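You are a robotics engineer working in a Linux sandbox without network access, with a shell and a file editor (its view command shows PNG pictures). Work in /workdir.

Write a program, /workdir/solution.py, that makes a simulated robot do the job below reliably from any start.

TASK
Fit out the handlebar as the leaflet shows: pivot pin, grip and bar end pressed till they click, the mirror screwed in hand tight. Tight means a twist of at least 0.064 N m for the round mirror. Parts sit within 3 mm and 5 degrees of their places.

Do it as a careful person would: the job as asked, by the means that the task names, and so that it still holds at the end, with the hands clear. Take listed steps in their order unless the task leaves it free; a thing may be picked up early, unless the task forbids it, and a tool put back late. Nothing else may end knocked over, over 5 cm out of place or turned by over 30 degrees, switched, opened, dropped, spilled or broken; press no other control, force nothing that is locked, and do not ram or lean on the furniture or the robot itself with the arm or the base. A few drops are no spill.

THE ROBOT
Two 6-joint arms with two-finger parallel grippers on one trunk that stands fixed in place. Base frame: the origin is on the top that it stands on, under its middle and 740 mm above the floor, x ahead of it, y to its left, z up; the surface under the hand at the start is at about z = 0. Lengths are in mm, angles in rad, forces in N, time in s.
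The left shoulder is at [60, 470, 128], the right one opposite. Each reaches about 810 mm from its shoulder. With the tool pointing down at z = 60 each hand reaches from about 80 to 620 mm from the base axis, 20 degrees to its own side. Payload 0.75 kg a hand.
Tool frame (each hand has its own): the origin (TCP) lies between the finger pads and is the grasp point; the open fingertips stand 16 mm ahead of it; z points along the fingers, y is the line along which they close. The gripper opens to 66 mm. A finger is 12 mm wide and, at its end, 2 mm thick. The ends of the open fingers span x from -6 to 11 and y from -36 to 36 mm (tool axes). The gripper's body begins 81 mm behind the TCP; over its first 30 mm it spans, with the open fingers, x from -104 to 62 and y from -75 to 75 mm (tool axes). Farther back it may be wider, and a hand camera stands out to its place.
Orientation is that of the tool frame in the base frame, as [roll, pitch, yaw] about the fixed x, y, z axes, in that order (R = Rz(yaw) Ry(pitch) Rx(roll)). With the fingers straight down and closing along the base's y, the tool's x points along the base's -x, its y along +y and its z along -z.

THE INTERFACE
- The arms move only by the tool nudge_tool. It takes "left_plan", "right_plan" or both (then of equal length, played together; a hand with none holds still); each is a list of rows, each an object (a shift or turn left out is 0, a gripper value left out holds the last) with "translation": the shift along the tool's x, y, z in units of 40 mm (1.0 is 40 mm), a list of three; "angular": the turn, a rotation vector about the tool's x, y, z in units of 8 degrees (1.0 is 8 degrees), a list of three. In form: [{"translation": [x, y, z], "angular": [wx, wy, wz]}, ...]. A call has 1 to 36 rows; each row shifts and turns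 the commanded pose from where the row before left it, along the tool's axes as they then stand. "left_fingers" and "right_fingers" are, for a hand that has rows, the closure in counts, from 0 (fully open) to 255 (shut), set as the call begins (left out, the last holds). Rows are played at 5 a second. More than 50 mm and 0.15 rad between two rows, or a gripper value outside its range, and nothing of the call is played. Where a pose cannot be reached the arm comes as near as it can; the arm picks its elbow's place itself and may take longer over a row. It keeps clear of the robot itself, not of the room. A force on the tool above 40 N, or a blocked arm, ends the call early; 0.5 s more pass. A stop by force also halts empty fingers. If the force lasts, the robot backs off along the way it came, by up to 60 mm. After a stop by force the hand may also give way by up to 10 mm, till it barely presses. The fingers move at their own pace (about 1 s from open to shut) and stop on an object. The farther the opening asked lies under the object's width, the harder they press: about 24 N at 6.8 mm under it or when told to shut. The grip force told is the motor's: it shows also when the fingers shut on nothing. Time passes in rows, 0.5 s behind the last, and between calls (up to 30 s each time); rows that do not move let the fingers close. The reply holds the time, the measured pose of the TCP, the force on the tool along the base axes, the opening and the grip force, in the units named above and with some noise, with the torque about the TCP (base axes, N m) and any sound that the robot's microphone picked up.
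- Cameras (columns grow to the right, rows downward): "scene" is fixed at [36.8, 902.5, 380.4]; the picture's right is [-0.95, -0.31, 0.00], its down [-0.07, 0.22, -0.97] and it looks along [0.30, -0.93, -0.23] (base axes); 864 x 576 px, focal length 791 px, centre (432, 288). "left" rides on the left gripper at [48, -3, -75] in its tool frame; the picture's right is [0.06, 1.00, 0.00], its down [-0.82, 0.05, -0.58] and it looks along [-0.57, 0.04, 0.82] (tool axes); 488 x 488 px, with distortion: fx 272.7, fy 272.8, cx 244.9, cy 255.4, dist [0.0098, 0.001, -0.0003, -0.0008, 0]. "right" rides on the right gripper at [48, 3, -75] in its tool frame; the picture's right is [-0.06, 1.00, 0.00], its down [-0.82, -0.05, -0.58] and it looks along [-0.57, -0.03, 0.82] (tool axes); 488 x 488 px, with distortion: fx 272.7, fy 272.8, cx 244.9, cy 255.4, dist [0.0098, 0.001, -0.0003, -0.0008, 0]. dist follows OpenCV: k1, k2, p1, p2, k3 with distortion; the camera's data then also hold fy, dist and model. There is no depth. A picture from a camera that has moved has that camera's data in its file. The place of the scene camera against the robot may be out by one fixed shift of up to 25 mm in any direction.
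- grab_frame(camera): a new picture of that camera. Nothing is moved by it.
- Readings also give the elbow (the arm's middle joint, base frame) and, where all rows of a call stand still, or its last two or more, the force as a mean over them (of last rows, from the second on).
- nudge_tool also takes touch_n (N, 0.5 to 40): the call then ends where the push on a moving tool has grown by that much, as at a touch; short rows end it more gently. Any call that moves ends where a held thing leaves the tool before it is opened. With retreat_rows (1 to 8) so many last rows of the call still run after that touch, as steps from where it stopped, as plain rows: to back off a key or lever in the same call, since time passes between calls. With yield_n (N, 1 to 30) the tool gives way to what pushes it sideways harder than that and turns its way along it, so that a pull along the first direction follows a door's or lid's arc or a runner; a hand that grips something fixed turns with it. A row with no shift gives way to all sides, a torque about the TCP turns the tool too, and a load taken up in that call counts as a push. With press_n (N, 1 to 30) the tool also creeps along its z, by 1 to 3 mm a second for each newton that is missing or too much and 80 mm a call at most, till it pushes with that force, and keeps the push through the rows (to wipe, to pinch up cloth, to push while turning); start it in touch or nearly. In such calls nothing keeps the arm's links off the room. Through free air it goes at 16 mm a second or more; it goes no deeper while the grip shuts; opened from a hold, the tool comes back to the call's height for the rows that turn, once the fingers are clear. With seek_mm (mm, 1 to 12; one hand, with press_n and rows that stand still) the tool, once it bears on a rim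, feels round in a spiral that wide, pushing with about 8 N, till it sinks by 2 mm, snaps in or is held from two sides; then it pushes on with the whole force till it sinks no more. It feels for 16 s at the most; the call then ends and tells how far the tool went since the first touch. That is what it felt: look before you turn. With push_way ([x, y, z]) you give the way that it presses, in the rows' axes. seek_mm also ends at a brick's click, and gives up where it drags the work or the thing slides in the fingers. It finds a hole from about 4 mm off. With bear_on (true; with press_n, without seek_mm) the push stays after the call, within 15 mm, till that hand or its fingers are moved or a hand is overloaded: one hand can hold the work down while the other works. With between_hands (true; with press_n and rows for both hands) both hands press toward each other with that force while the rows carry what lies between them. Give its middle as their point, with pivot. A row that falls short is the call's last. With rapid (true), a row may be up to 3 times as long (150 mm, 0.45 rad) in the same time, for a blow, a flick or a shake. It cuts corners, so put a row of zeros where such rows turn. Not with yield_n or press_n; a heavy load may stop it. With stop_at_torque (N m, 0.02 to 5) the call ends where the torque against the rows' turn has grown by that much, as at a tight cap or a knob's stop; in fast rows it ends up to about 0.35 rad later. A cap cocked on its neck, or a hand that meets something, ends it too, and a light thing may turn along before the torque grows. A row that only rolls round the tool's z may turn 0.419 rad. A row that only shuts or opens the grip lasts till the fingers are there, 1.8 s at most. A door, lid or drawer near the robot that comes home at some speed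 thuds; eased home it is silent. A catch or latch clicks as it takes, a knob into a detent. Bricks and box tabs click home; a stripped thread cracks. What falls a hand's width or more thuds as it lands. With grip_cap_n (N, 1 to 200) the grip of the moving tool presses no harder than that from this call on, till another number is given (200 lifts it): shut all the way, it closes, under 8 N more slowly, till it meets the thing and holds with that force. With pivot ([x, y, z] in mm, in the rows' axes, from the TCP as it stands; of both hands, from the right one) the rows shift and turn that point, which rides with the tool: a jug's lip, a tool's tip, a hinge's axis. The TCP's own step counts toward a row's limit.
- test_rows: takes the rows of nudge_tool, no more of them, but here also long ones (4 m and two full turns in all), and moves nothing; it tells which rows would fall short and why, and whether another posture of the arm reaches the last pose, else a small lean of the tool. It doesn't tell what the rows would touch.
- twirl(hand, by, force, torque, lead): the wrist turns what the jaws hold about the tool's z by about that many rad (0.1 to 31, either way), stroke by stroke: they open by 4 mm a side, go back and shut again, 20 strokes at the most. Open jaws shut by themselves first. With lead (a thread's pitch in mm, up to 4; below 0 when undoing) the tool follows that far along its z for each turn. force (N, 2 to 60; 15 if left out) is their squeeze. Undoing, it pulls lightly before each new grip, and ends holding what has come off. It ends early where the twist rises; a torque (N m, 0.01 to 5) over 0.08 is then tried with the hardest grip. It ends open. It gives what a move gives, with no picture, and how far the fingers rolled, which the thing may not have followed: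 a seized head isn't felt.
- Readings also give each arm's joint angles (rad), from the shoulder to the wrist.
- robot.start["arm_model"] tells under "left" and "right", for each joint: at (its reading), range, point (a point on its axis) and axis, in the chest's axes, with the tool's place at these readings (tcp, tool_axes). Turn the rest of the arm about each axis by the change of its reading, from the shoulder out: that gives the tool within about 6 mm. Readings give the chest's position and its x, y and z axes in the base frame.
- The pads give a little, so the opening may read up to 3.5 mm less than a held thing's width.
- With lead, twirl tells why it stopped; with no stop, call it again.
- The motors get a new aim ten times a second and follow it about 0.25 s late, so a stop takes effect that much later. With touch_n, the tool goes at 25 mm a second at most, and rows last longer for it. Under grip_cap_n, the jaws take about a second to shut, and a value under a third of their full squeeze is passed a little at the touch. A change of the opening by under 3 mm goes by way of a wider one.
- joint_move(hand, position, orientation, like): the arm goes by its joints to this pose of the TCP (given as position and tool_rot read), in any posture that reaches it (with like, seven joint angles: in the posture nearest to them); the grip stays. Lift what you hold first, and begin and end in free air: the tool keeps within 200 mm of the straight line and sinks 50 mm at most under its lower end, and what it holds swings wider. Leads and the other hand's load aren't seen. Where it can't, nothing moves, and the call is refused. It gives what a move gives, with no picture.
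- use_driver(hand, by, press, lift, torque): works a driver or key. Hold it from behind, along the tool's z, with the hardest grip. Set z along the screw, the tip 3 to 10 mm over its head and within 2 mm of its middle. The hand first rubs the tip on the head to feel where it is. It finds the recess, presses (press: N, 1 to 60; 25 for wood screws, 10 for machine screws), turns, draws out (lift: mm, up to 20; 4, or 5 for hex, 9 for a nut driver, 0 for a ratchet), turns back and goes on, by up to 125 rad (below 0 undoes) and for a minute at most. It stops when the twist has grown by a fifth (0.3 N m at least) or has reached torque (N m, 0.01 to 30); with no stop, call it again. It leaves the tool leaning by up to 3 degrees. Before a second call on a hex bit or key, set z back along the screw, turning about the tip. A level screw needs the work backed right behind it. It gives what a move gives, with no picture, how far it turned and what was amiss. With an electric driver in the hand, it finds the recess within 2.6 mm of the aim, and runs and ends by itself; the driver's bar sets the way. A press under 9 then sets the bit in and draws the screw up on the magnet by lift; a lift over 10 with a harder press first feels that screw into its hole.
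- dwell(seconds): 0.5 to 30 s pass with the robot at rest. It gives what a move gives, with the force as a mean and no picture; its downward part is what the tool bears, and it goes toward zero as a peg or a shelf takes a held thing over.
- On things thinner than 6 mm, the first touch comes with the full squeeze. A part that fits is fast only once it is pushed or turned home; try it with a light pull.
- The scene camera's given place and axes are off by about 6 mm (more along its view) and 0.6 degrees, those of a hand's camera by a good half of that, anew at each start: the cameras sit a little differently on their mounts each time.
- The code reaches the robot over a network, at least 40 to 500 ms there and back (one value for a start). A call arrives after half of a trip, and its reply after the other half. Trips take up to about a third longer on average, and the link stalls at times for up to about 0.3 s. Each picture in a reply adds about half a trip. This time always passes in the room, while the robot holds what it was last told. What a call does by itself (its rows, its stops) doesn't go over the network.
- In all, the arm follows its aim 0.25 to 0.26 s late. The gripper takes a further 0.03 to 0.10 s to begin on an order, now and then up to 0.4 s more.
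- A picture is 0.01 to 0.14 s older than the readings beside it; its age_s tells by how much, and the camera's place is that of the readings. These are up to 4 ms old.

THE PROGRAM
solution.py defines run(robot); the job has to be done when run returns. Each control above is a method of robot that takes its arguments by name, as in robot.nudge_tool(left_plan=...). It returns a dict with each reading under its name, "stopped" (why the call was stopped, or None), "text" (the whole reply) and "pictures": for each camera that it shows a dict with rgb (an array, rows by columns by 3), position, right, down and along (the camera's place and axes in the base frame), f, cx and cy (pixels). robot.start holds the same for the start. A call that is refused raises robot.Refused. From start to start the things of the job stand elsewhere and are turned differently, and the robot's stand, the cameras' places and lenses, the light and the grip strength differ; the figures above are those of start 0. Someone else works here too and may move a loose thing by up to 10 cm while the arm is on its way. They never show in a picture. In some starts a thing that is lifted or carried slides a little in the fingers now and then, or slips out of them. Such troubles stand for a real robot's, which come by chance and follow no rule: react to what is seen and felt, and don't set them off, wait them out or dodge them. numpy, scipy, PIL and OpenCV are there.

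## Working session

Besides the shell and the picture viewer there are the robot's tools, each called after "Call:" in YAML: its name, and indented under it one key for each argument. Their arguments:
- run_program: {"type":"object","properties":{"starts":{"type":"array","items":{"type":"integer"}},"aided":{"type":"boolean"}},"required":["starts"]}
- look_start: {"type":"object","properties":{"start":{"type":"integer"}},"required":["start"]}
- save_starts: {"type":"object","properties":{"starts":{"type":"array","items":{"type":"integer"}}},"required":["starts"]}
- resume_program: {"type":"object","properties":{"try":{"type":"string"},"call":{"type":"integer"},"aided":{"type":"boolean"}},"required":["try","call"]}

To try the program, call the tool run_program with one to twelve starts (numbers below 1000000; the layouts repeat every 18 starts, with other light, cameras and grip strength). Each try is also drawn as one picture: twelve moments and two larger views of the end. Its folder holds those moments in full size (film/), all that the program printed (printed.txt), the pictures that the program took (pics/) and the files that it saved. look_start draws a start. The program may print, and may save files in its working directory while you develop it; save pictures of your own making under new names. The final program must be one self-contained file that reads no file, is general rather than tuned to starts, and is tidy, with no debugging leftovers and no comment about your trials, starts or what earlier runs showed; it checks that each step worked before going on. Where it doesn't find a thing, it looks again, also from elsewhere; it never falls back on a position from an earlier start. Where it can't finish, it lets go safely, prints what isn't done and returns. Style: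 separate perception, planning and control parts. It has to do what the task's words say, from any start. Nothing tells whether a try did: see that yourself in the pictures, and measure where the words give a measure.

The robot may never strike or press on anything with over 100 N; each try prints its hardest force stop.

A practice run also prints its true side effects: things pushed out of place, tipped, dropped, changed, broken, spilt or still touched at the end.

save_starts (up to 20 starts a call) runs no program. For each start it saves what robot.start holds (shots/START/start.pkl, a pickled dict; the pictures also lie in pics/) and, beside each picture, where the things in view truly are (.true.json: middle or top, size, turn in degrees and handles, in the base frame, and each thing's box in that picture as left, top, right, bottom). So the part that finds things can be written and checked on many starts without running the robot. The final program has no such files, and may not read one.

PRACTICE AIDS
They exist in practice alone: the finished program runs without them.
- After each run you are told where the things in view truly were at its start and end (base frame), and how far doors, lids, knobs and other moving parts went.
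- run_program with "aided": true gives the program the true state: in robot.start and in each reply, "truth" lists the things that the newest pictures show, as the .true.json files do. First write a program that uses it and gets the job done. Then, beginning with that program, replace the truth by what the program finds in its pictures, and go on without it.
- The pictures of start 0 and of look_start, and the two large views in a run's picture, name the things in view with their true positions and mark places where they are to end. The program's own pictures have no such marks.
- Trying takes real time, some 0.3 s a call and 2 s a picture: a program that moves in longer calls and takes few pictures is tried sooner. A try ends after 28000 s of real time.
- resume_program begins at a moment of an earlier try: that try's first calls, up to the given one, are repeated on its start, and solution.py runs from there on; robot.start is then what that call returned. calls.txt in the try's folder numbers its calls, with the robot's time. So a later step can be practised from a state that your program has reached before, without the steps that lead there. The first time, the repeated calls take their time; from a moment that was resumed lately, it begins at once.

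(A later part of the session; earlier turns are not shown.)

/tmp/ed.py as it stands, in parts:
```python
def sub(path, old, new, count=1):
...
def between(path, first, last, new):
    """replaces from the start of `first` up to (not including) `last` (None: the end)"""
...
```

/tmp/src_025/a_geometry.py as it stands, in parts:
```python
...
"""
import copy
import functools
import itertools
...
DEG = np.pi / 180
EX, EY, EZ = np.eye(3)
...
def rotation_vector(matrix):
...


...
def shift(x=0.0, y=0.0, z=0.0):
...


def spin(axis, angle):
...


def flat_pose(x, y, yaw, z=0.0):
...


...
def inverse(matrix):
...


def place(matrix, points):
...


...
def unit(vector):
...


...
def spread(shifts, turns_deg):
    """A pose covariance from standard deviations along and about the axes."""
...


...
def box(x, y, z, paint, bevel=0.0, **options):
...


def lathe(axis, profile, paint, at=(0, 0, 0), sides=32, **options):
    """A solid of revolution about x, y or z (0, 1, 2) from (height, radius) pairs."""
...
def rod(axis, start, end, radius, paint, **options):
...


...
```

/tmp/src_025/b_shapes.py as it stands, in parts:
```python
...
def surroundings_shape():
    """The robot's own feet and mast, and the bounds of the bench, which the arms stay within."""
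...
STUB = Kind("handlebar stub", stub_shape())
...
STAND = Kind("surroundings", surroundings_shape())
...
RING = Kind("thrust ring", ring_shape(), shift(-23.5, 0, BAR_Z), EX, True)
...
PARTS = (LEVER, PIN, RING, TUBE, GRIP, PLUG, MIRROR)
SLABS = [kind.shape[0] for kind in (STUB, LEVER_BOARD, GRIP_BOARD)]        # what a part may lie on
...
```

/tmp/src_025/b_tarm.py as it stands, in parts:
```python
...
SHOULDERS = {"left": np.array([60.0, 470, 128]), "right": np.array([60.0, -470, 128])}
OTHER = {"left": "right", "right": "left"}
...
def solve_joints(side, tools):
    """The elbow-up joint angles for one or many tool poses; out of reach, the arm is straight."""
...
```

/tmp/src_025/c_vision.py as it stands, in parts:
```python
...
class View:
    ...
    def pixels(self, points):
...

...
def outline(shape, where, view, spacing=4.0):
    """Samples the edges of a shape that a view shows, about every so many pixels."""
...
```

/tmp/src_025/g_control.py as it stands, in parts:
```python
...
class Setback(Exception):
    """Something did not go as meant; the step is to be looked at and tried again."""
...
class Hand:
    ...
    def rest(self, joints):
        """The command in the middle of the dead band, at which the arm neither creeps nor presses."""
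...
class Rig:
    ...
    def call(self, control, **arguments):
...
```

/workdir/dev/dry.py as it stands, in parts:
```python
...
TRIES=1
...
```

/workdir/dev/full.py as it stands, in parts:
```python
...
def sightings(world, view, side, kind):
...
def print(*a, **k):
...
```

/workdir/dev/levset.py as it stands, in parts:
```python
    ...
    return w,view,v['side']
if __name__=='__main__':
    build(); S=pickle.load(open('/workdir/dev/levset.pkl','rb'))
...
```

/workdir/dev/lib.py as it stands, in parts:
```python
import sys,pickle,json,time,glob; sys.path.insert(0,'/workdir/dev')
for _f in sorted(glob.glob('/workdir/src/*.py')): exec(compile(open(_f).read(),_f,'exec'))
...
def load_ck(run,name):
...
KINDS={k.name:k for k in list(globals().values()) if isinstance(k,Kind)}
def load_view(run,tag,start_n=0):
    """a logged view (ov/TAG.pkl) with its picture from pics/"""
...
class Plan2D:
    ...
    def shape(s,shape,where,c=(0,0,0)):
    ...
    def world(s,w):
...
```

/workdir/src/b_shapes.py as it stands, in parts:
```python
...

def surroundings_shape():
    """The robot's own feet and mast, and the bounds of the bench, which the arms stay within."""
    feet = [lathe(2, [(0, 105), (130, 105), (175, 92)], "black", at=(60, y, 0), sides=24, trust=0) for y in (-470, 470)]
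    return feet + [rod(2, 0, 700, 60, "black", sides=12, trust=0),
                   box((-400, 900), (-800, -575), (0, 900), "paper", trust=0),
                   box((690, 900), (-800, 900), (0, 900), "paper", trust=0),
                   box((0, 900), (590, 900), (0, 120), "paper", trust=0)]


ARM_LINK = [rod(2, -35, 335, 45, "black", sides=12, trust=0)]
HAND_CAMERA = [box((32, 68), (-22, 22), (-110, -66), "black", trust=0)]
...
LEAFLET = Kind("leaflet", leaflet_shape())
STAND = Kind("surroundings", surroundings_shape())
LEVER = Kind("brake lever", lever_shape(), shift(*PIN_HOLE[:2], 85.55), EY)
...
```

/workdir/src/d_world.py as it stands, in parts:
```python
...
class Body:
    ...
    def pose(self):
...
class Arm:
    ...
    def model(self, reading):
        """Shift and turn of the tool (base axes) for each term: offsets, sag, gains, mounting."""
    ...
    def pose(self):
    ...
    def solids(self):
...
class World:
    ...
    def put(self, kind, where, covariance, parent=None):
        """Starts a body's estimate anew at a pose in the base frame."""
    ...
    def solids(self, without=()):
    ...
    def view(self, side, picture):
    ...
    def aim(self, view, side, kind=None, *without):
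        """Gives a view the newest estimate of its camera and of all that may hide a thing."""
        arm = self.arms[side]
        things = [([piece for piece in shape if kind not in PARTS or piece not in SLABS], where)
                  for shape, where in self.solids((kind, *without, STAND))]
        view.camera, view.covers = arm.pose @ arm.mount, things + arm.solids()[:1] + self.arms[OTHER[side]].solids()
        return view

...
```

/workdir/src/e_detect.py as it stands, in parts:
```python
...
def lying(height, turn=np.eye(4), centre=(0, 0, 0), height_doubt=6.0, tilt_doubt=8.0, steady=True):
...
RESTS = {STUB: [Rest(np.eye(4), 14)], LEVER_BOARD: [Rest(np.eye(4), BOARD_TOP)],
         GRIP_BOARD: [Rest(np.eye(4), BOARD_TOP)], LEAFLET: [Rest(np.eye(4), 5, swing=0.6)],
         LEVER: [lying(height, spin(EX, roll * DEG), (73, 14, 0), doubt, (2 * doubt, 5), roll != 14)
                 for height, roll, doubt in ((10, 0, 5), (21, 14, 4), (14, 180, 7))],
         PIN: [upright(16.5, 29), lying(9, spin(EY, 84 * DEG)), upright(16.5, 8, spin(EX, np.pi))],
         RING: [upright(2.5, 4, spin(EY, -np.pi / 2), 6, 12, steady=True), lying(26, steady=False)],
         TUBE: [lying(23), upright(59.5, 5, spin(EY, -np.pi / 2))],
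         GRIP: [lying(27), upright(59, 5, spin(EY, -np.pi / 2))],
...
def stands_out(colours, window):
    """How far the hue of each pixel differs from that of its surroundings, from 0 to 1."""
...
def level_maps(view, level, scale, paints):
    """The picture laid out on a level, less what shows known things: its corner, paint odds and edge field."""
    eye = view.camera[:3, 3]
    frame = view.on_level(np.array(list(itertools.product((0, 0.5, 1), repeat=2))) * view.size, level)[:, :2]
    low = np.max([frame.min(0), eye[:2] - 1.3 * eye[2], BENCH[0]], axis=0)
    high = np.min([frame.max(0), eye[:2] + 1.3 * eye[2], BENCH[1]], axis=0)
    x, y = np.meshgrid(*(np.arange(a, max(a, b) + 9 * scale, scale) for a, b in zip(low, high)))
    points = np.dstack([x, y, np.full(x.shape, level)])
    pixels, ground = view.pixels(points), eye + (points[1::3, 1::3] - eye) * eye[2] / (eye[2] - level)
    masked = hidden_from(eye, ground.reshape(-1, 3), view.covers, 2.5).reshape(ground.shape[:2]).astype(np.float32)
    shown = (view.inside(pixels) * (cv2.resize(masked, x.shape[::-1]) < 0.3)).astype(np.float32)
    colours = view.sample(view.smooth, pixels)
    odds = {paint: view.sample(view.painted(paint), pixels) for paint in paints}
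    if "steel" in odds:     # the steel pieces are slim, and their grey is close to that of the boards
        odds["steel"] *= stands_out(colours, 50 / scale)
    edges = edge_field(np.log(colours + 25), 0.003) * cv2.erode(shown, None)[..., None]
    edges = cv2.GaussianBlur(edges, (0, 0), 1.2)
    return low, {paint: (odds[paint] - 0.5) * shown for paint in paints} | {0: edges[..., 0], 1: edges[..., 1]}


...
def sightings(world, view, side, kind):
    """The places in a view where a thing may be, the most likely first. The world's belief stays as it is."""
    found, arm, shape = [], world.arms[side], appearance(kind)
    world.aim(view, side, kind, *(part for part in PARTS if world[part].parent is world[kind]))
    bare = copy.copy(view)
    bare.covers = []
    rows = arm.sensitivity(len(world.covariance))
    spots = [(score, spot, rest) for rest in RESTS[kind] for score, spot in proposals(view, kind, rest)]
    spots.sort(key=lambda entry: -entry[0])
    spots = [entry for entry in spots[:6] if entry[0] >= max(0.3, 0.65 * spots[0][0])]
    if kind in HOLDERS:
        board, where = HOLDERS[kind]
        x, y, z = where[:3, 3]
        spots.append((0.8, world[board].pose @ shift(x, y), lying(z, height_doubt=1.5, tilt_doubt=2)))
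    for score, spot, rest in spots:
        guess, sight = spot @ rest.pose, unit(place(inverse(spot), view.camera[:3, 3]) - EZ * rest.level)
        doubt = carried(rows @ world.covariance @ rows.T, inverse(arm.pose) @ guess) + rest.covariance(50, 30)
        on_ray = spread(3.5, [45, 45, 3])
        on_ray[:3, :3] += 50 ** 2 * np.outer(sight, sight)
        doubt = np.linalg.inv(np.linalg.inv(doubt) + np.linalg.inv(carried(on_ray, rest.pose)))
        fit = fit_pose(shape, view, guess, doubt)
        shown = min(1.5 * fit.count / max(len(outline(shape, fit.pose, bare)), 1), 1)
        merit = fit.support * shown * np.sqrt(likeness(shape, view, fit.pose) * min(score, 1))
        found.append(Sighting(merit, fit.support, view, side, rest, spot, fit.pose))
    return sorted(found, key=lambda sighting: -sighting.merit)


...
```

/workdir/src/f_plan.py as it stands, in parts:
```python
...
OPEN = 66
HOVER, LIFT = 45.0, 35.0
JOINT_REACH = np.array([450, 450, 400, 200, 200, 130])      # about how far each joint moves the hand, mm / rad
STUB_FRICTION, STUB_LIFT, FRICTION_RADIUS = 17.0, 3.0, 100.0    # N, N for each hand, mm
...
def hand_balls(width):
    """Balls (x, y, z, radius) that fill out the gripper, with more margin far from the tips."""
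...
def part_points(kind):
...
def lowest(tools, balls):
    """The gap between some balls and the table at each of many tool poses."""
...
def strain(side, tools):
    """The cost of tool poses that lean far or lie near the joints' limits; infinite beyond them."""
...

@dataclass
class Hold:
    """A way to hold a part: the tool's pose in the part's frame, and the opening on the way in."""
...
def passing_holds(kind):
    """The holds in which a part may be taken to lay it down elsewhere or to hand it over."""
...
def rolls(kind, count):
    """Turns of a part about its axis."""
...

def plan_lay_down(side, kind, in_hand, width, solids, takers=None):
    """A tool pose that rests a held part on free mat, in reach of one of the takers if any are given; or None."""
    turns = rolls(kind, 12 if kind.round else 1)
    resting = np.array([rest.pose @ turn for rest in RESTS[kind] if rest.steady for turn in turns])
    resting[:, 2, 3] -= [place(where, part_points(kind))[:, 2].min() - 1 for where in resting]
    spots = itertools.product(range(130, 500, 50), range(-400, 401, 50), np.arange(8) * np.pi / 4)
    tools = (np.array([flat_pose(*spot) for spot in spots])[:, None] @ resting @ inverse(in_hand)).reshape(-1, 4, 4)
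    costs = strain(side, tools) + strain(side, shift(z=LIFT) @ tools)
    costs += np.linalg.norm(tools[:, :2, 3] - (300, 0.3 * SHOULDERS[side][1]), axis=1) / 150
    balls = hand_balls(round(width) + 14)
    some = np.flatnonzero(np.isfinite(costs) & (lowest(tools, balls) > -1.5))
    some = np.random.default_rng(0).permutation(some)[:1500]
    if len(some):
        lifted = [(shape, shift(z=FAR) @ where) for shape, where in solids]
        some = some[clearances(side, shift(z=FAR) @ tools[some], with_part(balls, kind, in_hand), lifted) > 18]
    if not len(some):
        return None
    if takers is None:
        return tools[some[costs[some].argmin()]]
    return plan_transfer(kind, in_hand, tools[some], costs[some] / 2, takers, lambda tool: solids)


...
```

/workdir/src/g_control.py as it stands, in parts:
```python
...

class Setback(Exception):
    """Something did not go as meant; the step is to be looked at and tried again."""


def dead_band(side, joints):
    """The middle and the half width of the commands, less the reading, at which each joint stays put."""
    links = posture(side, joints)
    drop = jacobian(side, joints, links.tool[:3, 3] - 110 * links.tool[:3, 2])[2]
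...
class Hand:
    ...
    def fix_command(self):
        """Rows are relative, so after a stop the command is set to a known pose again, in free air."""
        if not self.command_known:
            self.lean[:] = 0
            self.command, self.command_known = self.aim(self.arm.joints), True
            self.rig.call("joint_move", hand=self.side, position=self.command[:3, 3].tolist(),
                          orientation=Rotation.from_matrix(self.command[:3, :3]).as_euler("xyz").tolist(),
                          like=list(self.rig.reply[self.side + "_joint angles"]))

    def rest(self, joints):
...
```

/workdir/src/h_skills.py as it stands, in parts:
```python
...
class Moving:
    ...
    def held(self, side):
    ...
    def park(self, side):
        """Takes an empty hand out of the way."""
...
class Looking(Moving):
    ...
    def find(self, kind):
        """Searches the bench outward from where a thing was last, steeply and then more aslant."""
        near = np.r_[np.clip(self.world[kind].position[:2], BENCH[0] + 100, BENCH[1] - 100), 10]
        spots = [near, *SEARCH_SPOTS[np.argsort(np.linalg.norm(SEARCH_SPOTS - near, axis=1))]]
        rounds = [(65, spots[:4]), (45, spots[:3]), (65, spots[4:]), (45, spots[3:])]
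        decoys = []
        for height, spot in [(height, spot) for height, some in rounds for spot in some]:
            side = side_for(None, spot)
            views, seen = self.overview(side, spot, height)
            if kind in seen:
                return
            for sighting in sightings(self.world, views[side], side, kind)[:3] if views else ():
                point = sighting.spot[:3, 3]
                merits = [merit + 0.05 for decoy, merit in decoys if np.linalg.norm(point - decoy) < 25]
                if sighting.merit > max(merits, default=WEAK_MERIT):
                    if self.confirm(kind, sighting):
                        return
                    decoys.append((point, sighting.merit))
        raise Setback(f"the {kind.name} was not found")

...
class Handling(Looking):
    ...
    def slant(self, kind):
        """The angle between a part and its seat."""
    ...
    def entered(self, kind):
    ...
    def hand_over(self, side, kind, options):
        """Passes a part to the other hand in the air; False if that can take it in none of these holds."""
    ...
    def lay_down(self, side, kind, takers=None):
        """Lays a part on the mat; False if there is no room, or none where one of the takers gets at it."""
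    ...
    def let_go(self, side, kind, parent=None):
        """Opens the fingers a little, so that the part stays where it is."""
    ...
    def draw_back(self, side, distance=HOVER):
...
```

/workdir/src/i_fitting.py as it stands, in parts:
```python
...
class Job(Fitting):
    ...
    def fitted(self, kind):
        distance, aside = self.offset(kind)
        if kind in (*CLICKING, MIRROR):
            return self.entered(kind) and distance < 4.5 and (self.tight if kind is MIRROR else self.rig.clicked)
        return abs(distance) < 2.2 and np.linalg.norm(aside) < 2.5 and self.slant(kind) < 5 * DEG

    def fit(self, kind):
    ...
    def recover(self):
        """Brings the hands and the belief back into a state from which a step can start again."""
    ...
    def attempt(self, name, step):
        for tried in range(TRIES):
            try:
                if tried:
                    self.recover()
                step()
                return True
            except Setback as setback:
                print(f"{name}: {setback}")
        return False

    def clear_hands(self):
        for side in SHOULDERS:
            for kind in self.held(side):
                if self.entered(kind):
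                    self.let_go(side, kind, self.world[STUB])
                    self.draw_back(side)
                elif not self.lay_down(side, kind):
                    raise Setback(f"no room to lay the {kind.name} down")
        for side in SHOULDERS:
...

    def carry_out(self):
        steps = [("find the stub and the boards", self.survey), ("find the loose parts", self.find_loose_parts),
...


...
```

```bash
cd /workdir; cp -r src /tmp/src_028; cat > /tmp/e1.py <<'EOF'
exec(open('/tmp/ed.py').read())
# laying down
between(F,'def plan_lay_down','    if len(some):\n        lifted','''def plan_lay_down(side, kind, in_hand, width, solids, takers=None):
    """A tool pose that rests a held part on free mat, or holds it as low over it as the hand gets; or None.

    If takers are given, the part is left where one of them gets at it.
    """
    turns, balls = rolls(kind, 36 if kind.round else 1), hand_balls(round(width) + 14)
    resting = np.array([rest.pose @ turn for rest in RESTS[kind] if rest.steady for turn in turns])
    resting[:, 2, 3] -= [place(where, part_points(kind))[:, 2].min() - 1 for where in resting]
    holding = resting @ inverse(in_hand)
    falls = np.maximum(-1.5 - lowest(holding, balls), 0)
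    holding[:, 2, 3] += falls
    best = np.argsort(falls / 4 + holding[:, 2, 2])[:4]
    spots = itertools.product(range(130, 500, 50), range(-400, 401, 50), np.arange(8) * np.pi / 4)
    tools = (np.array([flat_pose(*spot) for spot in spots])[:, None] @ holding[best]).reshape(-1, 4, 4)
    falls = np.resize(falls[best], len(tools))
    costs = strain(side, tools) + strain(side, shift(z=LIFT) @ tools) + falls / 2
    costs += np.linalg.norm(tools[:, :2, 3] - (300, 0.3 * SHOULDERS[side][1]), axis=1) / 150
    some = np.flatnonzero(np.isfinite(costs) & (falls < LONGEST_FALL))
    some = np.random.default_rng(0).permutation(some)[:1500]
''')
sub(F,'HOVER, LIFT = 45.0, 35.0\n','HOVER, LIFT, LONGEST_FALL = 45.0, 35.0, 15.0\n')
# surroundings
sub(B,'''    return feet + [rod(2, 0, 700, 60, "black", sides=12, trust=0),
''','''    return feet + [rod(2, 0, 700, 60, "black", sides=12, trust=0),
                   box((-400, 10), (-250, 250), (0, 900), "paper", trust=0),
''')
sub(D,'self.solids((kind, *without, STAND))]','self.solids((kind, *without))]')
# the ring against the plate
sub(E,'''    if "steel" in odds:     # the steel pieces are slim, and their grey is close to that of the boards
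        odds["steel"] *= stands_out(colours, 50 / scale)
''','''    for paint in paints & {"steel", "blue"}:    # of slim pieces, and close to the paints of the boards and the plate
        odds[paint] *= stands_out(colours, 50 / scale)
''')
EOF
python /tmp/e1.py; cat > dev/ring1.py <<'EOF'
import sys; sys.path.insert(0,'/workdir/dev')
from lib import *
def world_at(run,ck,v):
    w=load_ck(run,ck).world
    for n,p in v.bodies.items(): w.put(KINDS[n],p,spread(1,1))
    for k in KINDS.values():
        if k.name not in v.bodies: w[k].local=w[k].parent=None
    for s,(p,width,reading) in v.arms.items():
        a=w.arms[s]; a.reading=reading; a.joints=solve_joints(s,reading); a.width=width; a._model=a.model(reading)
        e=np.r_[p[:3,3]-reading[:3,3], rotation_vector(pose(turn=p[:3,:3]@reading[:3,:3].T))]
        a.terms=a.terms+np.linalg.pinv(a._model)@(e-a._model@a.terms)
    return w
if __name__=='__main__':
  run,ck,name=sys.argv[1:4]; kind=KINDS[name]
  for tag in sys.argv[4:]:
    v=load_view(run,tag); w=world_at(run,ck,v); w[kind].local=w[kind].parent=None
    print(tag,['%.2f s%.2f %s r%d'%(s.merit,s.support,s.spot[:2,3].round(),RESTS[kind].index(s.rest) if s.rest in RESTS[kind] else 9) for s in sightings(w,v,v.side,kind)[:4]])
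EOF
OMP_NUM_THREADS=1 python dev/ring1.py 028_start62 5 "thrust ring" 183_r 190_r 207_r 233_r 236_l 239_r 313_r 317_r; grep "sightings.*ring" runs/028_start{49,51,52,53,58}/log.txt | cut -c1-170
```

```text
183_r ['0.81 s0.89 [301. -71.] r1', '0.78 s0.84 [301. -71.] r1', '0.73 s0.79 [ 297. -243.] r1', '0.71 s0.77 [ 297. -243.] r1']
190_r ['0.71 s0.71 [294. -43.] r1', '0.71 s0.71 [294. -43.] r1', '0.71 s0.71 [288. -22.] r1', '0.71 s0.71 [288. -22.] r1']
207_r ['0.48 s0.76 [ 224. -149.] r0', '0.22 s0.38 [307. -87.] r1', '0.21 s0.37 [307. -87.] r1', '0.06 s0.13 [184. -33.] r1']
233_r ['0.59 s0.73 [ 204. -141.] r1', '0.57 s0.68 [ 204. -141.] r1', '0.00 s0.40 [425. 162.] r1', '0.00 s0.35 [425. 162.] r1']
236_l ['0.70 s0.76 [153.  52.] r1', '0.68 s0.73 [153.  52.] r1', '0.63 s0.74 [153. 113.] r1', '0.24 s0.53 [153. 113.] r1']
239_r ['0.66 s0.83 [147.  42.] r1', '0.62 s0.78 [141.  65.] r1', '0.46 s0.66 [147.  42.] r1', '0.40 s0.58 [141.  65.] r1']
313_r ['0.52 s0.67 [190. -40.] r1', '0.47 s0.61 [190. -40.] r1', '0.19 s0.30 [181.  -2.] r1', '0.18 s0.33 [181.  -2.] r1']
317_r ['0.64 s0.73 [ 192. -101.] r1', '0.41 s0.70 [186. -81.] r1', '0.31 s0.55 [186. -81.] r1', '0.29 s0.51 [ 192. -101.] r1']
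runs/028_start49/log.txt:[233 826s]   sightings 233_r thrust ring ['0.34 [ 168. -194.] r0', '0.00 [ 176. -194.] r1', '0.00 [ 176. -194.] r1']
runs/028_start49/log.txt:[237 847s]   sightings 237_r thrust ring ['0.42 [190. -85.] r1', '0.40 [190. -85.] r1', '0.32 [ 181. -205.] r0']
runs/028_start49/log.txt:[240 859s]   sightings 240_r thrust ring ['0.63 [ 169. -201.] r1', '0.58 [ 150. -198.] r1', '0.00 [ 150. -198.] r1']
runs/028_start51/log.txt:[232 895s]   sightings 232_r thrust ring ['0.47 [ 272. -180.] r0', '0.46 [ 270. -175.] r1', '0.42 [ 270. -175.] r1']
runs/028_start51/log.txt:[235 909s]   sightings 235_r thrust ring ['0.66 [ 273. -179.] r1', '0.65 [ 273. -179.] r1', '0.00 [ 262. -252.] r9']
runs/028_start52/log.txt:[235 954s]   sightings 235_r thrust ring ['0.32 [ 144. -239.] r9', '0.01 [ 261. -125.] r1', '0.00 [ 261. -125.] r1']
runs/028_start52/log.txt:[238 964s]   sightings 238_r thrust ring ['0.23 [ 145. -239.] r9', '0.19 [ 190. -119.] r1', '0.13 [ 190. -119.] r1']
runs/028_start52/log.txt:[241 975s]   sightings 241_r thrust ring ['0.64 [ 145. -239.] r9', '0.48 [ 198. -119.] r1', '0.21 [168. 104.] r1']
runs/028_start52/log.txt:[244 987s]   sightings 244_r thrust ring ['0.79 [ 145. -239.] r9', '0.74 [ 138. -229.] r1', '0.73 [ 138. -229.] r1']
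runs/028_start53/log.txt:[206 721s]   sightings 206_r thrust ring ['0.67 [ 247. -150.] r1', '0.01 [ 247. -150.] r1', '0.00 [435. 169.] r1']
runs/028_start53/log.txt:[209 739s]   sightings 209_r thrust ring ['0.61 [ 233. -143.] r1', '0.59 [ 256. -143.] r1', '0.59 [ 256. -143.] r1']
runs/028_start58/log.txt:[187 749s]   sightings 187_r thrust ring ['0.75 [ 211. -292.] r1', '0.73 [ 211. -292.] r1', '0.68 [ 213. -306.] r9']
runs/028_start58/log.txt:[190 759s]   sightings 190_r thrust ring ['0.78 [ 213. -306.] r9', '0.06 [ 215. -302.] r0', '0.00 [ 276. -183.] r1']
```

```bash
cd /workdir; cat > /tmp/e2.py <<'EOF'
exec(open('/tmp/ed.py').read())
sub(E,'''    for paint in paints & {"steel", "blue"}:    # of slim pieces, and close to the paints of the boards and the plate
        odds[paint] *= stands_out(colours, 50 / scale)
''','''    if "steel" in odds:     # the steel pieces are slim, and their grey is close to that of the boards
        odds["steel"] *= stands_out(colours, 50 / scale)
''')
sub(E,'''@dataclass
class Sighting:''','''def along_plate(world, view, shape, where):
    """The share of a shape's outline that runs along the edges of the stub's plate."""
    own, plate = (view.pixels(place(at, outline(pieces, at, view, 1.5).points))
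                  for pieces, at in ((shape, where), (STUB.shape[:1], world[STUB].pose)))
    distances = np.linalg.norm(own[:, None] - plate, axis=2).min(axis=1, initial=np.inf)
    return np.sum(distances < 3.5) / max(len(own), 1)


@dataclass
class Sighting:''')
sub(E,'''        found.append(Sighting(merit,''','''        if kind is RING:        # it is as blue as the plate
            merit *= (1 - along_plate(world, view, shape, fit.pose)) ** 2
        found.append(Sighting(merit,''')
EOF
python /tmp/e2.py; OMP_NUM_THREADS=1 python dev/ring1.py 028_start62 5 "thrust ring" 183_r 190_r 207_r 233_r 236_l 239_r 313_r 317_r;  OMP_NUM_THREADS=1 python dev/ring1.py 028_start53 5 "thrust ring" 206_r 209_r; OMP_NUM_THREADS=1 python dev/ring1.py 028_start49 5 "thrust ring" 233_r 237_r 240_r; OMP_NUM_THREADS=1 python dev/ring1.py 028_start52 5 "thrust ring" 235_r 238_r 241_r 244_r; python dev/sheet.py 3 0.5 runs/028_start49/ov/{233,237}_r.jpg runs/028_start52/ov/{235,238}_r.jpg runs/028_start51/ov/232_r.jpg runs/028_start53/ov/209_r.jpg
```

```text
183_r ['0.73 s0.79 [ 297. -243.] r1', '0.71 s0.77 [ 297. -243.] r1', '0.42 s0.85 [298. -61.] r1', '0.40 s0.86 [298. -61.] r1']
190_r ['0.70 s0.72 [289. -23.] r1', '0.68 s0.70 [289. -23.] r1', '0.67 s0.71 [299. -60.] r1', '0.59 s0.70 [299. -60.] r1']
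207_r ['0.07 s0.37 [307. -87.] r1', '0.07 s0.38 [307. -87.] r1', '0.04 s0.08 [180. -15.] r1', '0.02 s0.76 [ 224. -148.] r0']
233_r ['0.12 s0.37 [160.  95.] r0', '0.09 s0.32 [ 224. -147.] r0', '0.06 s0.68 [ 204. -141.] r1', '0.05 s0.73 [ 204. -141.] r1']
236_l ['0.05 s0.25 [161.  94.] r0', '0.04 s0.74 [153. 113.] r1', '0.04 s0.71 [142.  94.] r1', '0.04 s0.71 [142.  94.] r1']
239_r ['0.06 s0.30 [158.  98.] r0', '0.00 s0.85 [147.  43.] r1', '0.00 s0.64 [147.  43.] r1', '0.00 s0.79 [142.  63.] r1']
313_r ['0.51 s0.63 [189. -35.] r1', '0.49 s0.61 [189. -35.] r1', '0.12 s0.27 [183. -11.] r1', '0.12 s0.24 [183. -11.] r1']
317_r ['0.08 s0.29 [ 230. -149.] r0', '0.06 s0.73 [190. -94.] r1', '0.06 s0.74 [184. -71.] r1', '0.00 s0.57 [184. -71.] r1']
206_r ['0.04 s0.81 [ 247. -150.] r1', '0.00 s0.23 [435. 169.] r1', '0.00 s0.19 [435. 169.] r1', '0.00 s0.56 [ 247. -150.] r1']
209_r ['0.61 s0.72 [ 255. -143.] r1', '0.59 s0.69 [ 255. -143.] r1', '0.57 s0.90 [ 233. -143.] r1', '0.55 s0.87 [ 233. -143.] r1']
233_r ['0.34 s0.56 [ 168. -194.] r0', '0.00 s0.56 [ 176. -194.] r1', '0.00 s0.57 [ 176. -194.] r1', '0.00 s0.64 [313. -74.] r1']
237_r ['0.31 s0.50 [ 181. -205.] r0', '0.03 s0.55 [190. -85.] r1', '0.02 s0.55 [190. -85.] r1', '0.02 s0.42 [ 191. -106.] r1']
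240_r ['0.62 s0.68 [ 169. -201.] r1', '0.49 s0.63 [ 150. -195.] r1', '0.47 s0.62 [ 150. -195.] r1', '0.00 s0.49 [ 169. -201.] r1']
235_r ['0.26 s0.39 [ 144. -239.] r9', '0.00 s0.62 [ 261. -125.] r1', '0.00 s0.62 [ 280. -121.] r1', '0.00 s0.62 [ 261. -125.] r1']
238_r ['0.00 s0.00 [ 145. -239.] r9']
241_r ['0.00 s0.00 [ 145. -239.] r9']
244_r ['0.81 s0.93 [ 145. -239.] r9', '0.73 s0.93 [ 138. -229.] r1', '0.73 s0.93 [ 138. -229.] r1', '0.09 s0.24 [ 128. -235.] r0']
```

View /tmp/s.png

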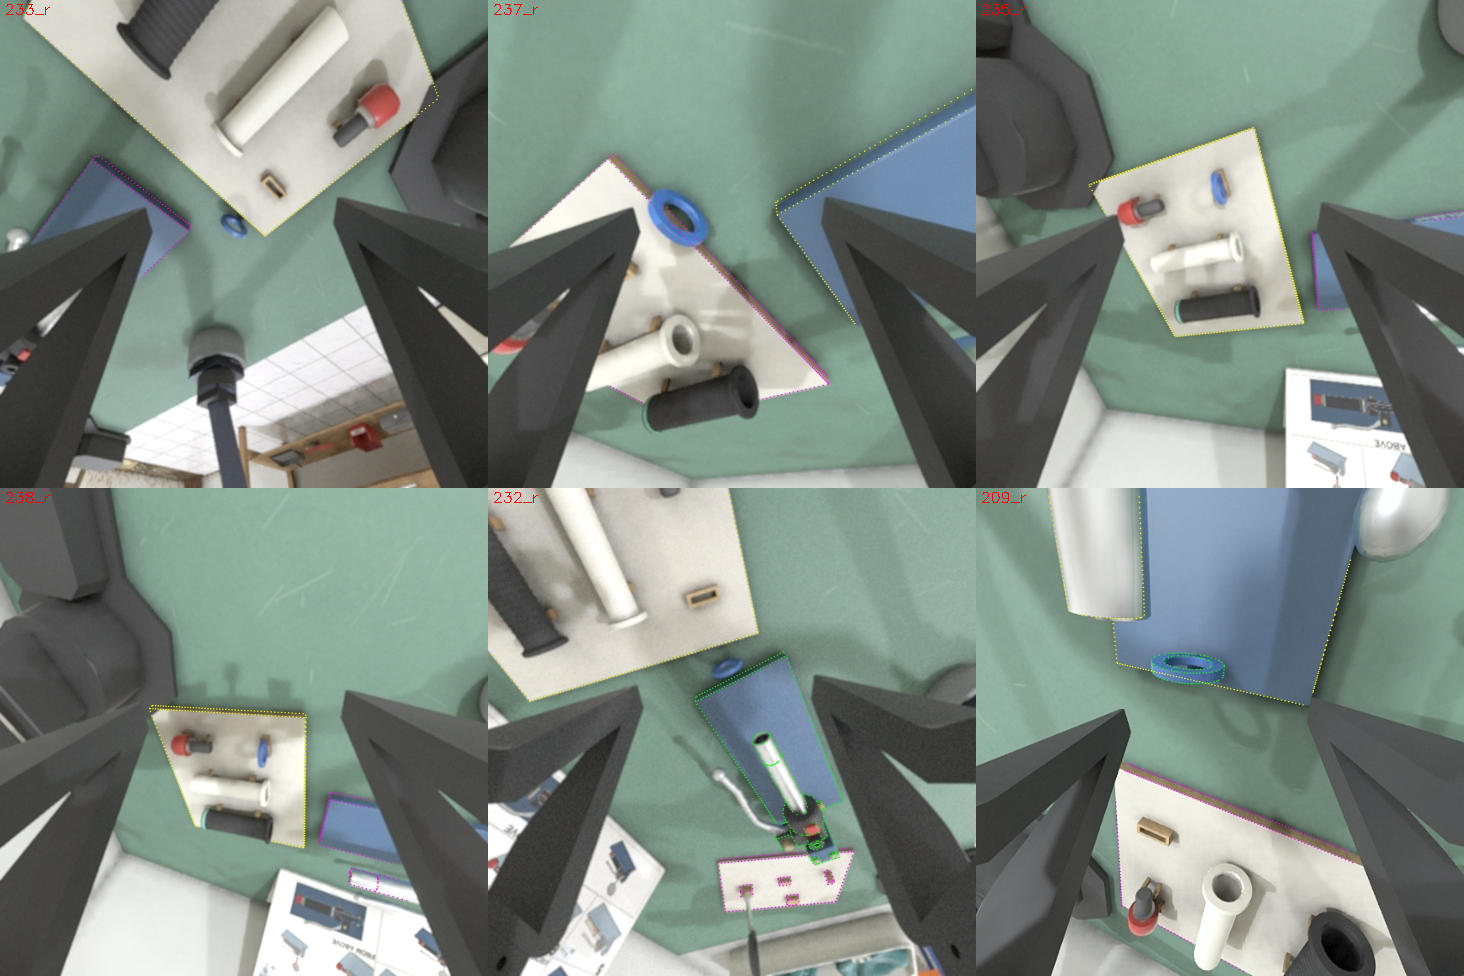

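```bash
cd /workdir; cat > /tmp/e3.py <<'EOF'
exec(open('/tmp/ed.py').read())
between(E,'def along_plate','@dataclass\nclass Sighting','''def unlike_plate(world, view, where):
    """How well a ring can be told from the stub's blue plate: not along its edges, nor well when seen edge on."""
    own, plate = (view.pixels(place(at, outline(shape, at, view, 1.5).points))
                  for shape, at in ((RING.shape, where), (STUB.shape[:1], world[STUB].pose)))
    apart = np.linalg.norm(own[:, None] - plate, axis=2).min(axis=1, initial=np.inf) > 3.5
    facing = abs(unit(place(inverse(where), view.camera[:3, 3])) @ RING.axis)
    return apart.sum() / max(len(own), 1) * np.interp(facing, (0.1, 0.3), (0.55, 1))


''')
sub(E,'''        if kind is RING:        # it is as blue as the plate
            merit *= (1 - along_plate(world, view, shape, fit.pose)) ** 2
''','''        if kind is RING:
            merit *= unlike_plate(world, view, fit.pose)
''')
sub(B,'box((-400, 10), (-250, 250), (0, 900), "paper", trust=0)','box((-400, -20), (-250, 250), (0, 900), "paper", trust=0)')
sub(B,'rod(2, 0, 700, 60, "black"','rod(2, 0, 700, 66, "black"')
sub(D,'''        things = [([piece for piece in shape if kind not in PARTS or piece not in SLABS], where)
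                  for shape, where in self.solids((kind, *without))]
''','''        ignored = BOUNDS + SLABS * (kind in PARTS)
        things = [([piece for piece in shape if piece not in ignored], where)
                  for shape, where in self.solids((kind, *without))]
''')
between(B,'def surroundings_shape','ARM_LINK =','''def trunk_shape():
    """The robot's own feet and mast."""
    feet = [lathe(2, [(0, 105), (130, 105), (175, 92)], "black", at=(60, y, 0), sides=24, trust=0) for y in (-470, 470)]
    return feet + [rod(2, 0, 700, 66, "black", sides=12, trust=0)]


BOUNDS = [box(*limits, "paper", trust=0) for limits in (        # walls that the arms stay within
    ((-400, -20), (-250, 250), (0, 900)), ((690, 900), (-800, 900), (0, 900)),
    ((-400, 900), (-800, -575), (0, 900)), ((0, 900), (590, 900), (0, 120)))]
''')
sub(B,'surroundings_shape())','trunk_shape() + BOUNDS)')
EOF
python /tmp/e3.py; export OMP_NUM_THREADS=1; python dev/ring1.py 028_start62 5 "thrust ring" 183_r 190_r 207_r 233_r 236_l 239_r 313_r 317_r;  python dev/ring1.py 028_start53 5 "thrust ring" 206_r 209_r;  python dev/ring1.py 028_start49 5 "thrust ring" 233_r 237_r 240_r;  python dev/ring1.py 028_start52 5 "thrust ring" 235_r 238_r 241_r 244_r;  python dev/ring1.py 028_start51 5 "thrust ring" 232_r 235_r
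```

```text
183_r ['0.73 s0.79 [ 297. -243.] r1', '0.71 s0.77 [ 297. -243.] r1', '0.31 s0.85 [298. -61.] r1', '0.30 s0.86 [298. -61.] r1']
190_r ['0.38 s0.72 [289. -23.] r1', '0.38 s0.70 [289. -23.] r1', '0.37 s0.71 [299. -60.] r1', '0.35 s0.70 [299. -60.] r1']
207_r ['0.09 s0.37 [307. -87.] r1', '0.08 s0.38 [307. -87.] r1', '0.06 s0.76 [ 224. -148.] r0', '0.02 s0.08 [180. -15.] r1']
233_r ['0.18 s0.37 [160.  95.] r0', '0.13 s0.32 [ 224. -147.] r0', '0.10 s0.68 [ 204. -141.] r1', '0.10 s0.73 [ 204. -141.] r1']
236_l ['0.09 s0.74 [153. 113.] r1', '0.09 s0.25 [161.  94.] r0', '0.09 s0.71 [142.  94.] r1', '0.09 s0.71 [142.  94.] r1']
239_r ['0.11 s0.30 [158.  98.] r0', '0.01 s0.85 [147.  43.] r1', '0.00 s0.64 [147.  43.] r1', '0.00 s0.79 [142.  63.] r1']
313_r ['0.28 s0.63 [189. -35.] r1', '0.27 s0.61 [189. -35.] r1', '0.10 s0.24 [183. -11.] r1', '0.08 s0.27 [183. -11.] r1']
317_r ['0.11 s0.29 [ 230. -149.] r0', '0.11 s0.73 [190. -94.] r1', '0.10 s0.74 [184. -71.] r1', '0.01 s0.57 [184. -71.] r1']
206_r ['0.09 s0.81 [ 247. -150.] r1', '0.00 s0.23 [435. 169.] r1', '0.00 s0.19 [435. 169.] r1', '0.00 s0.56 [ 247. -150.] r1']
209_r ['0.59 s0.90 [ 233. -143.] r1', '0.57 s0.87 [ 233. -143.] r1', '0.34 s0.72 [ 255. -143.] r1', '0.32 s0.69 [ 255. -143.] r1']
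233_r ['0.34 s0.56 [ 168. -194.] r0', '0.00 s0.56 [ 176. -194.] r1', '0.00 s0.57 [ 176. -194.] r1', '0.00 s0.64 [313. -74.] r1']
237_r ['0.31 s0.50 [ 181. -205.] r0', '0.06 s0.55 [190. -85.] r1', '0.05 s0.55 [190. -85.] r1', '0.04 s0.42 [ 191. -106.] r1']
240_r ['0.34 s0.68 [ 169. -201.] r1', '0.27 s0.63 [ 150. -195.] r1', '0.26 s0.62 [ 150. -195.] r1', '0.00 s0.49 [ 169. -201.] r1']
235_r ['0.26 s0.39 [ 144. -239.] r9', '0.00 s0.62 [ 261. -125.] r1', '0.00 s0.62 [ 280. -121.] r1', '0.00 s0.62 [ 261. -125.] r1']
238_r ['0.19 s0.48 [ 145. -239.] r9', '0.06 s0.29 [ 190. -119.] r1', '0.06 s0.18 [ 190. -119.] r1', '0.00 s0.43 [  78. -222.] r1']
241_r ['0.56 s0.72 [ 145. -239.] r9', '0.06 s0.43 [ 198. -119.] r1', '0.03 s0.48 [ 198. -119.] r1', '0.02 s0.44 [168. 104.] r1']
244_r ['0.81 s0.93 [ 145. -239.] r9', '0.73 s0.93 [ 138. -229.] r1', '0.73 s0.93 [ 138. -229.] r1', '0.10 s0.33 [ 226. -109.] r0']
232_r ['0.40 s0.64 [ 272. -180.] r0', '0.27 s0.64 [ 270. -175.] r1', '0.23 s0.59 [ 270. -175.] r1', '0.05 s0.40 [ 225. -162.] r1']
235_r ['0.37 s0.72 [ 273. -179.] r1', '0.35 s0.66 [ 273. -179.] r1', '0.00 s0.25 [ 262. -252.] r9']
```

```bash
cd /workdir; cat > /tmp/e4.py <<'EOF'
exec(open('/tmp/ed.py').read())
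sub(E,'''6, 12, steady=True), lying(26, steady=False)],
''','''6, 12, steady=True), lying(26, steady=False),
                lying(20, spin(EY, -35 * DEG), tilt_doubt=18, steady=False)],
''')
EOF
python /tmp/e4.py; export OMP_NUM_THREADS=1; python dev/ring1.py 028_start62 5 "thrust ring" 183_r 190_r 207_r 233_r 236_l 239_r 313_r 317_r;  python dev/ring1.py 028_start53 5 "thrust ring" 206_r 209_r;  python dev/ring1.py 028_start49 5 "thrust ring" 233_r 237_r 240_r;  python dev/ring1.py 028_start52 5 "thrust ring" 235_r 238_r 241_r 244_r;  python dev/ring1.py 028_start51 5 "thrust ring" 232_r 235_r
```

```text
183_r ['0.77 s0.83 [ 298. -247.] r2', '0.73 s0.79 [ 297. -243.] r1', '0.71 s0.77 [ 297. -243.] r1', '0.47 s0.64 [ 298. -247.] r2']
190_r ['0.38 s0.72 [289. -23.] r1', '0.38 s0.70 [289. -23.] r1', '0.37 s0.71 [299. -60.] r1', '0.35 s0.70 [299. -60.] r1']
207_r ['0.09 s0.37 [307. -87.] r1', '0.08 s0.38 [307. -87.] r1', '0.06 s0.76 [ 224. -148.] r0', '0.02 s0.08 [180. -15.] r1']
233_r ['0.13 s0.36 [155.  87.] r2', '0.10 s0.68 [ 204. -141.] r1', '0.10 s0.73 [ 204. -141.] r1', '0.10 s0.75 [146.  81.] r1']
236_l ['0.09 s0.74 [153. 113.] r1', '0.09 s0.71 [142.  94.] r1', '0.09 s0.71 [142.  94.] r1', '0.01 s0.42 [156. 102.] r2']
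239_r ['0.01 s0.85 [147.  43.] r1', '0.01 s0.81 [151.  82.] r2', '0.00 s0.64 [147.  43.] r1', '0.00 s0.79 [142.  63.] r1']
313_r ['0.28 s0.63 [189. -35.] r1', '0.27 s0.61 [189. -35.] r1', '0.10 s0.24 [183. -11.] r1', '0.08 s0.27 [183. -11.] r1']
317_r ['0.11 s0.73 [190. -94.] r1', '0.10 s0.74 [184. -71.] r1', '0.01 s0.57 [184. -71.] r1', '0.01 s0.69 [195. -68.] r2']
206_r ['0.09 s0.81 [ 247. -150.] r1', '0.08 s0.61 [ 261. -139.] r2', '0.00 s0.23 [435. 169.] r1', '0.00 s0.19 [435. 169.] r1']
209_r ['0.59 s0.90 [ 233. -143.] r1', '0.57 s0.87 [ 233. -143.] r1', '0.41 s0.63 [ 248. -140.] r2', '0.34 s0.72 [ 255. -143.] r1']
233_r ['0.37 s0.50 [ 174. -199.] r2', '0.00 s0.56 [ 176. -194.] r1', '0.00 s0.60 [ 174. -199.] r2', '0.00 s0.57 [ 176. -194.] r1']
237_r ['0.50 s0.74 [ 176. -199.] r2', '0.32 s0.44 [ 176. -199.] r2', '0.31 s0.50 [ 181. -205.] r0', '0.06 s0.55 [190. -85.] r1']
240_r ['0.34 s0.68 [ 169. -201.] r1', '0.27 s0.63 [ 150. -195.] r1', '0.26 s0.62 [ 150. -195.] r1', '0.00 s0.49 [ 169. -201.] r1']
235_r ['0.26 s0.39 [ 144. -239.] r9', '0.00 s0.62 [ 261. -125.] r1', '0.00 s0.62 [ 280. -121.] r1', '0.00 s0.62 [ 261. -125.] r1']
238_r ['0.19 s0.48 [ 145. -239.] r9', '0.06 s0.29 [ 190. -119.] r1', '0.06 s0.18 [ 190. -119.] r1', '0.00 s0.43 [  78. -222.] r1']
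241_r ['0.56 s0.72 [ 145. -239.] r9', '0.06 s0.43 [ 198. -119.] r1', '0.04 s0.32 [ 217. -122.] r2', '0.03 s0.48 [ 198. -119.] r1']
244_r ['0.81 s0.93 [ 145. -239.] r9', '0.73 s0.93 [ 138. -229.] r1', '0.73 s0.93 [ 138. -229.] r1', '0.61 s0.91 [ 135. -235.] r2']
232_r ['0.81 s0.86 [ 270. -180.] r2', '0.40 s0.64 [ 272. -180.] r0', '0.27 s0.64 [ 270. -175.] r1', '0.23 s0.59 [ 270. -175.] r1']
235_r ['0.37 s0.72 [ 273. -179.] r1', '0.35 s0.66 [ 273. -179.] r1', '0.00 s0.25 [ 262. -252.] r9']
```

```bash
cd /workdir; head -20 src/a_geometry.py; cat > /tmp/e5.py <<'EOF'
exec(open('/tmp/ed.py').read())
sub(G,'''class Setback(Exception):
    """Something did not go as meant; the step is to be looked at and tried again."""
''','''class Setback(Exception):
    """Something did not go as meant; the step is to be looked at and tried again."""

    def __init__(self, message, tries=1):
        super().__init__(message)
        self.tries = tries      # how many of a step's tries it uses up
''')
sub(G,'''            self.rig.call("joint_move", hand=self.side, position=self.command[:3, 3].tolist(),
                          orientation=Rotation.from_matrix(self.command[:3, :3]).as_euler("xyz").tolist(),
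                          like=list(self.rig.reply[self.side + "_joint angles"]))
''','''            with contextlib.suppress(Setback):      # if that is refused, the reading stands in for the command
                self.rig.call("joint_move", hand=self.side, position=self.command[:3, 3].tolist(),
                              orientation=Rotation.from_matrix(self.command[:3, :3]).as_euler("xyz").tolist(),
                              like=list(self.rig.reply[self.side + "_joint angles"]))
''')
sub(A,'import copy\n','import contextlib\nimport copy\n')
sub(H,'raise Setback(f"the {kind.name} was not found")','raise Setback(f"the {kind.name} was not found", tries=3)')
sub(I,'''        for tried in range(TRIES):
            try:
                if tried:
                    self.recover()
                step()
                return True
            except Setback as setback:
                print(f"{name}: {setback}")
        return False
''','''        tries = 0
        while tries < TRIES:
            try:
                if tries:
                    self.recover()
                step()
                return True
            except Setback as setback:
                print(f"{name}: {setback}")
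                tries += setback.tries
        return False
''')
sub(I,'''        return abs(distance) < 2.2 and np.linalg.norm(aside) < 2.5 and self.slant(kind) < 5 * DEG
''','''        slant = 10 if kind is RING else 5       # the tube presses the ring flat
        return abs(distance) < 2.2 and np.linalg.norm(aside) < 2.5 and self.slant(kind) < slant * DEG
''')
between(I,'    def clear_hands','    def carry_out','''    def give_up(self, side, kind):
        """Leaves a held part in its seat or on the mat, if need be by way of the other hand."""
        if self.entered(kind):
            self.let_go(side, kind, self.world[STUB])
            self.draw_back(side)
        elif not (self.lay_down(side, kind)
                  or self.hand_over(side, kind, passing_holds(kind)) and self.lay_down(OTHER[side], kind)):
            raise Setback(f"no room to lay the {kind.name} down")

    def clear_hands(self):
        for side in SHOULDERS:
            for kind in self.held(side):
                self.give_up(side, kind)
        for side in SHOULDERS:
            self.park(side)

''')
EOF
python /tmp/e5.py; cat dev/dry.py; cat dev/dryall.sh
```

```text
"""Fit out a handlebar: lever, pivot pin, thrust ring, throttle tube, grip, bar end, mirror.

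Lengths are in mm and angles in rad unless a name says otherwise. Poses are 4 x 4 matrices.
"""
import copy
import functools
import itertools
from dataclasses import dataclass, replace

import cv2
import numpy as np
from scipy import fft
from scipy.spatial import ConvexHull
from scipy.spatial.transform import Rotation

# ======================================================================================
# Geometry
# ======================================================================================

DEG = np.pi / 180
"""planning-only dry run: ideal arms, perfect knowledge. dry.py [-v] starts..."""
import sys; exec(open('/workdir/dev/lib.py').read())
V='-v' in sys.argv; EXTRA={2:(267,144,17),3:(193,236,17),9:(420,180,17),12:(400,130,17),17:(200,200,17)}
class FakeRobot:
    class Refused(Exception): pass
    def __init__(s,st): s.start=st
def set_arm(arm,tool,width=None):
    arm.reading=tool; arm.joints=solve_joints(arm.side,tool); arm._model=arm.model(tool)
    if width is not None: arm.width=width
STAT={}
def play(self,aims,**o):
    for h,p in aims.items():
        set_arm(h.arm,p[-1]); h.command=p[-1]; STAT['rows']=STAT.get('rows',0)+len(p)
        room=joint_room(solve_joints(h.side,np.array(p))).min()
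        if room<-.13: print('    LIMIT',h.side,round(room,2))
Rig.play=play; Rig.call=lambda s,*a,**k:None; Rig.pictures=lambda s,*sides:{}
Hand.aim=lambda s,j,force=0:posture(s.side,j).tool; Hand.fix_command=lambda s:None
Hand.settle=lambda s,goal,*a,**k:set_arm(s.arm,goal)
Arm.find_mount=lambda s,p:None
W=[20]
def grip(s,width,cap=0): s.arm.width=min(width,66) if width else W[0]-1
Hand.grip=grip
Looking.look=lambda s,*a,**k:({},True); Looking.sees=lambda s,*a,**k:True
Fitting.watch=lambda s,*a,**k:True
_hover=Handling.hover
def hover(s,side,kind,options):
    hold=_hover(s,side,kind,options); goal=s.world[kind].pose@hold.tool; W[0]=hold.width; T=hold.tool
    OUT.append('%s[%s x%.0f lean %.0f cost %.1f open %.0f'%(kind.name.split()[-1],side[0],T[0,3],np.degrees(np.arccos(min(1,-goal[2,2]))),hold.cost,hold.opening)); return hold
Handling.hover=hover
for _n in ('hand_over','lay_down'):
    def _f(s,*a,_g=getattr(Handling,_n),_n=_n):
        t=time.time(); r=_g(s,*a); OUT.append('%s=%s(%.0fs)'%(_n.upper(),r,time.time()-t)); return r
    setattr(Handling,_n,_f)
_post=Fitting.post_observer
def post(s,side,kind,eyes):
    _post(s,side,kind,eyes); e=place(inverse(s.seat(kind)),s.eye(OTHER[side]))-kind.axis*MOUTHS[kind][0]-MOUTHS[kind][1]
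    OUT[-1]+=' fit lean %.0f obs %.0f el %.0f az %.0f]'%(np.degrees(np.arccos(min(1,-s.hands[side].pose[2,2]))),np.linalg.norm(e),np.degrees(np.arcsin(e[2]/np.linalg.norm(e))),np.degrees(np.arctan2(e[1],e[0])))
Fitting.post_observer=post
_drive=Fitting.drive
def drive(s,side,kind):
    s.advance(side,kind,8 if kind is RING else 0); s.rig.clicked=True; return True
Fitting.drive=drive
_turn=Fitting.turn_mirror; N=[0]
def turn(s,side,*a,**k): s.advance(side,MIRROR,1); _turn(s,side,*a,**k); N[0]+=1; return N[0]>2
Fitting.turn_mirror=turn
_slide=Handling.slide_stub
def slide(s,path,chosen):
    _slide(s,path,chosen); OUT.append('slide->%s'%(s.stub_spot()/(1,1,DEG)).round())
Handling.slide_stub=slide
Job.survey=lambda s:[set_arm(s.world.arms[k],overhead(k,*SURVEY[1])) for k in SHOULDERS]
TRIES=1
def make(s):
    st=load_start(s); job=Job(FakeRobot(st)); T=truth(s); put_truth(job.world,T); w=job.world
    if not w[PIN].known: w.put(PIN,shift(*EXTRA[s]),spread(1,1))
    if not w[LEAFLET].known: w.put(LEAFLET,flat_pose(620-96,0,0),spread(1,1))
    t=T['brake lever']
    if t['tilt']>2:
        def hang(p):
            L=flat_pose(*t['centre'][:2],t['yaw']*DEG,t['centre'][2])@spin((np.cos(p),np.sin(p),0),t['tilt']*DEG)@shift(-73,-14,0)
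            pts=place(L,part_points(LEVER)); return L,gaps_to(w.solids([LEVER]),pts,np.zeros(len(pts))).min()
        w.put(LEVER,max((hang(p) for p in np.arange(72)*5*DEG),key=lambda a:a[1])[0],spread(1,1))
    return job
if __name__=='__main__':
  for s in [int(a) for a in sys.argv[1:] if a[0]!='-'] or range(18):
    OUT=[]; N[0]=0; STAT.clear(); t0=time.time(); job=make(s); print('START',s,end=' '); job.carry_out()
    print('    ',('\n     ' if V else ' ').join(OUT if V else OUT[:-5]),'%ds'%(time.time()-t0),STAT,flush=True)
export OMP_NUM_THREADS=1; cd /workdir
python dev/dry.py $1 0 1 2 3 4 5 6 7 8 > /tmp/a.txt 2>&1 &
python dev/dry.py $1 9 10 11 12 13 14 15 16 17 > /tmp/b.txt 2>&1; wait; cat /tmp/a.txt /tmp/b.txt | cut -c1-260
```

```bash
cd /workdir; bash dev/dryall.sh | cut -c1-150; 
```

```text
Still running in the background as job /tmp/bash_jobs.1000/9a6491b99b91 (pid 10200).
```

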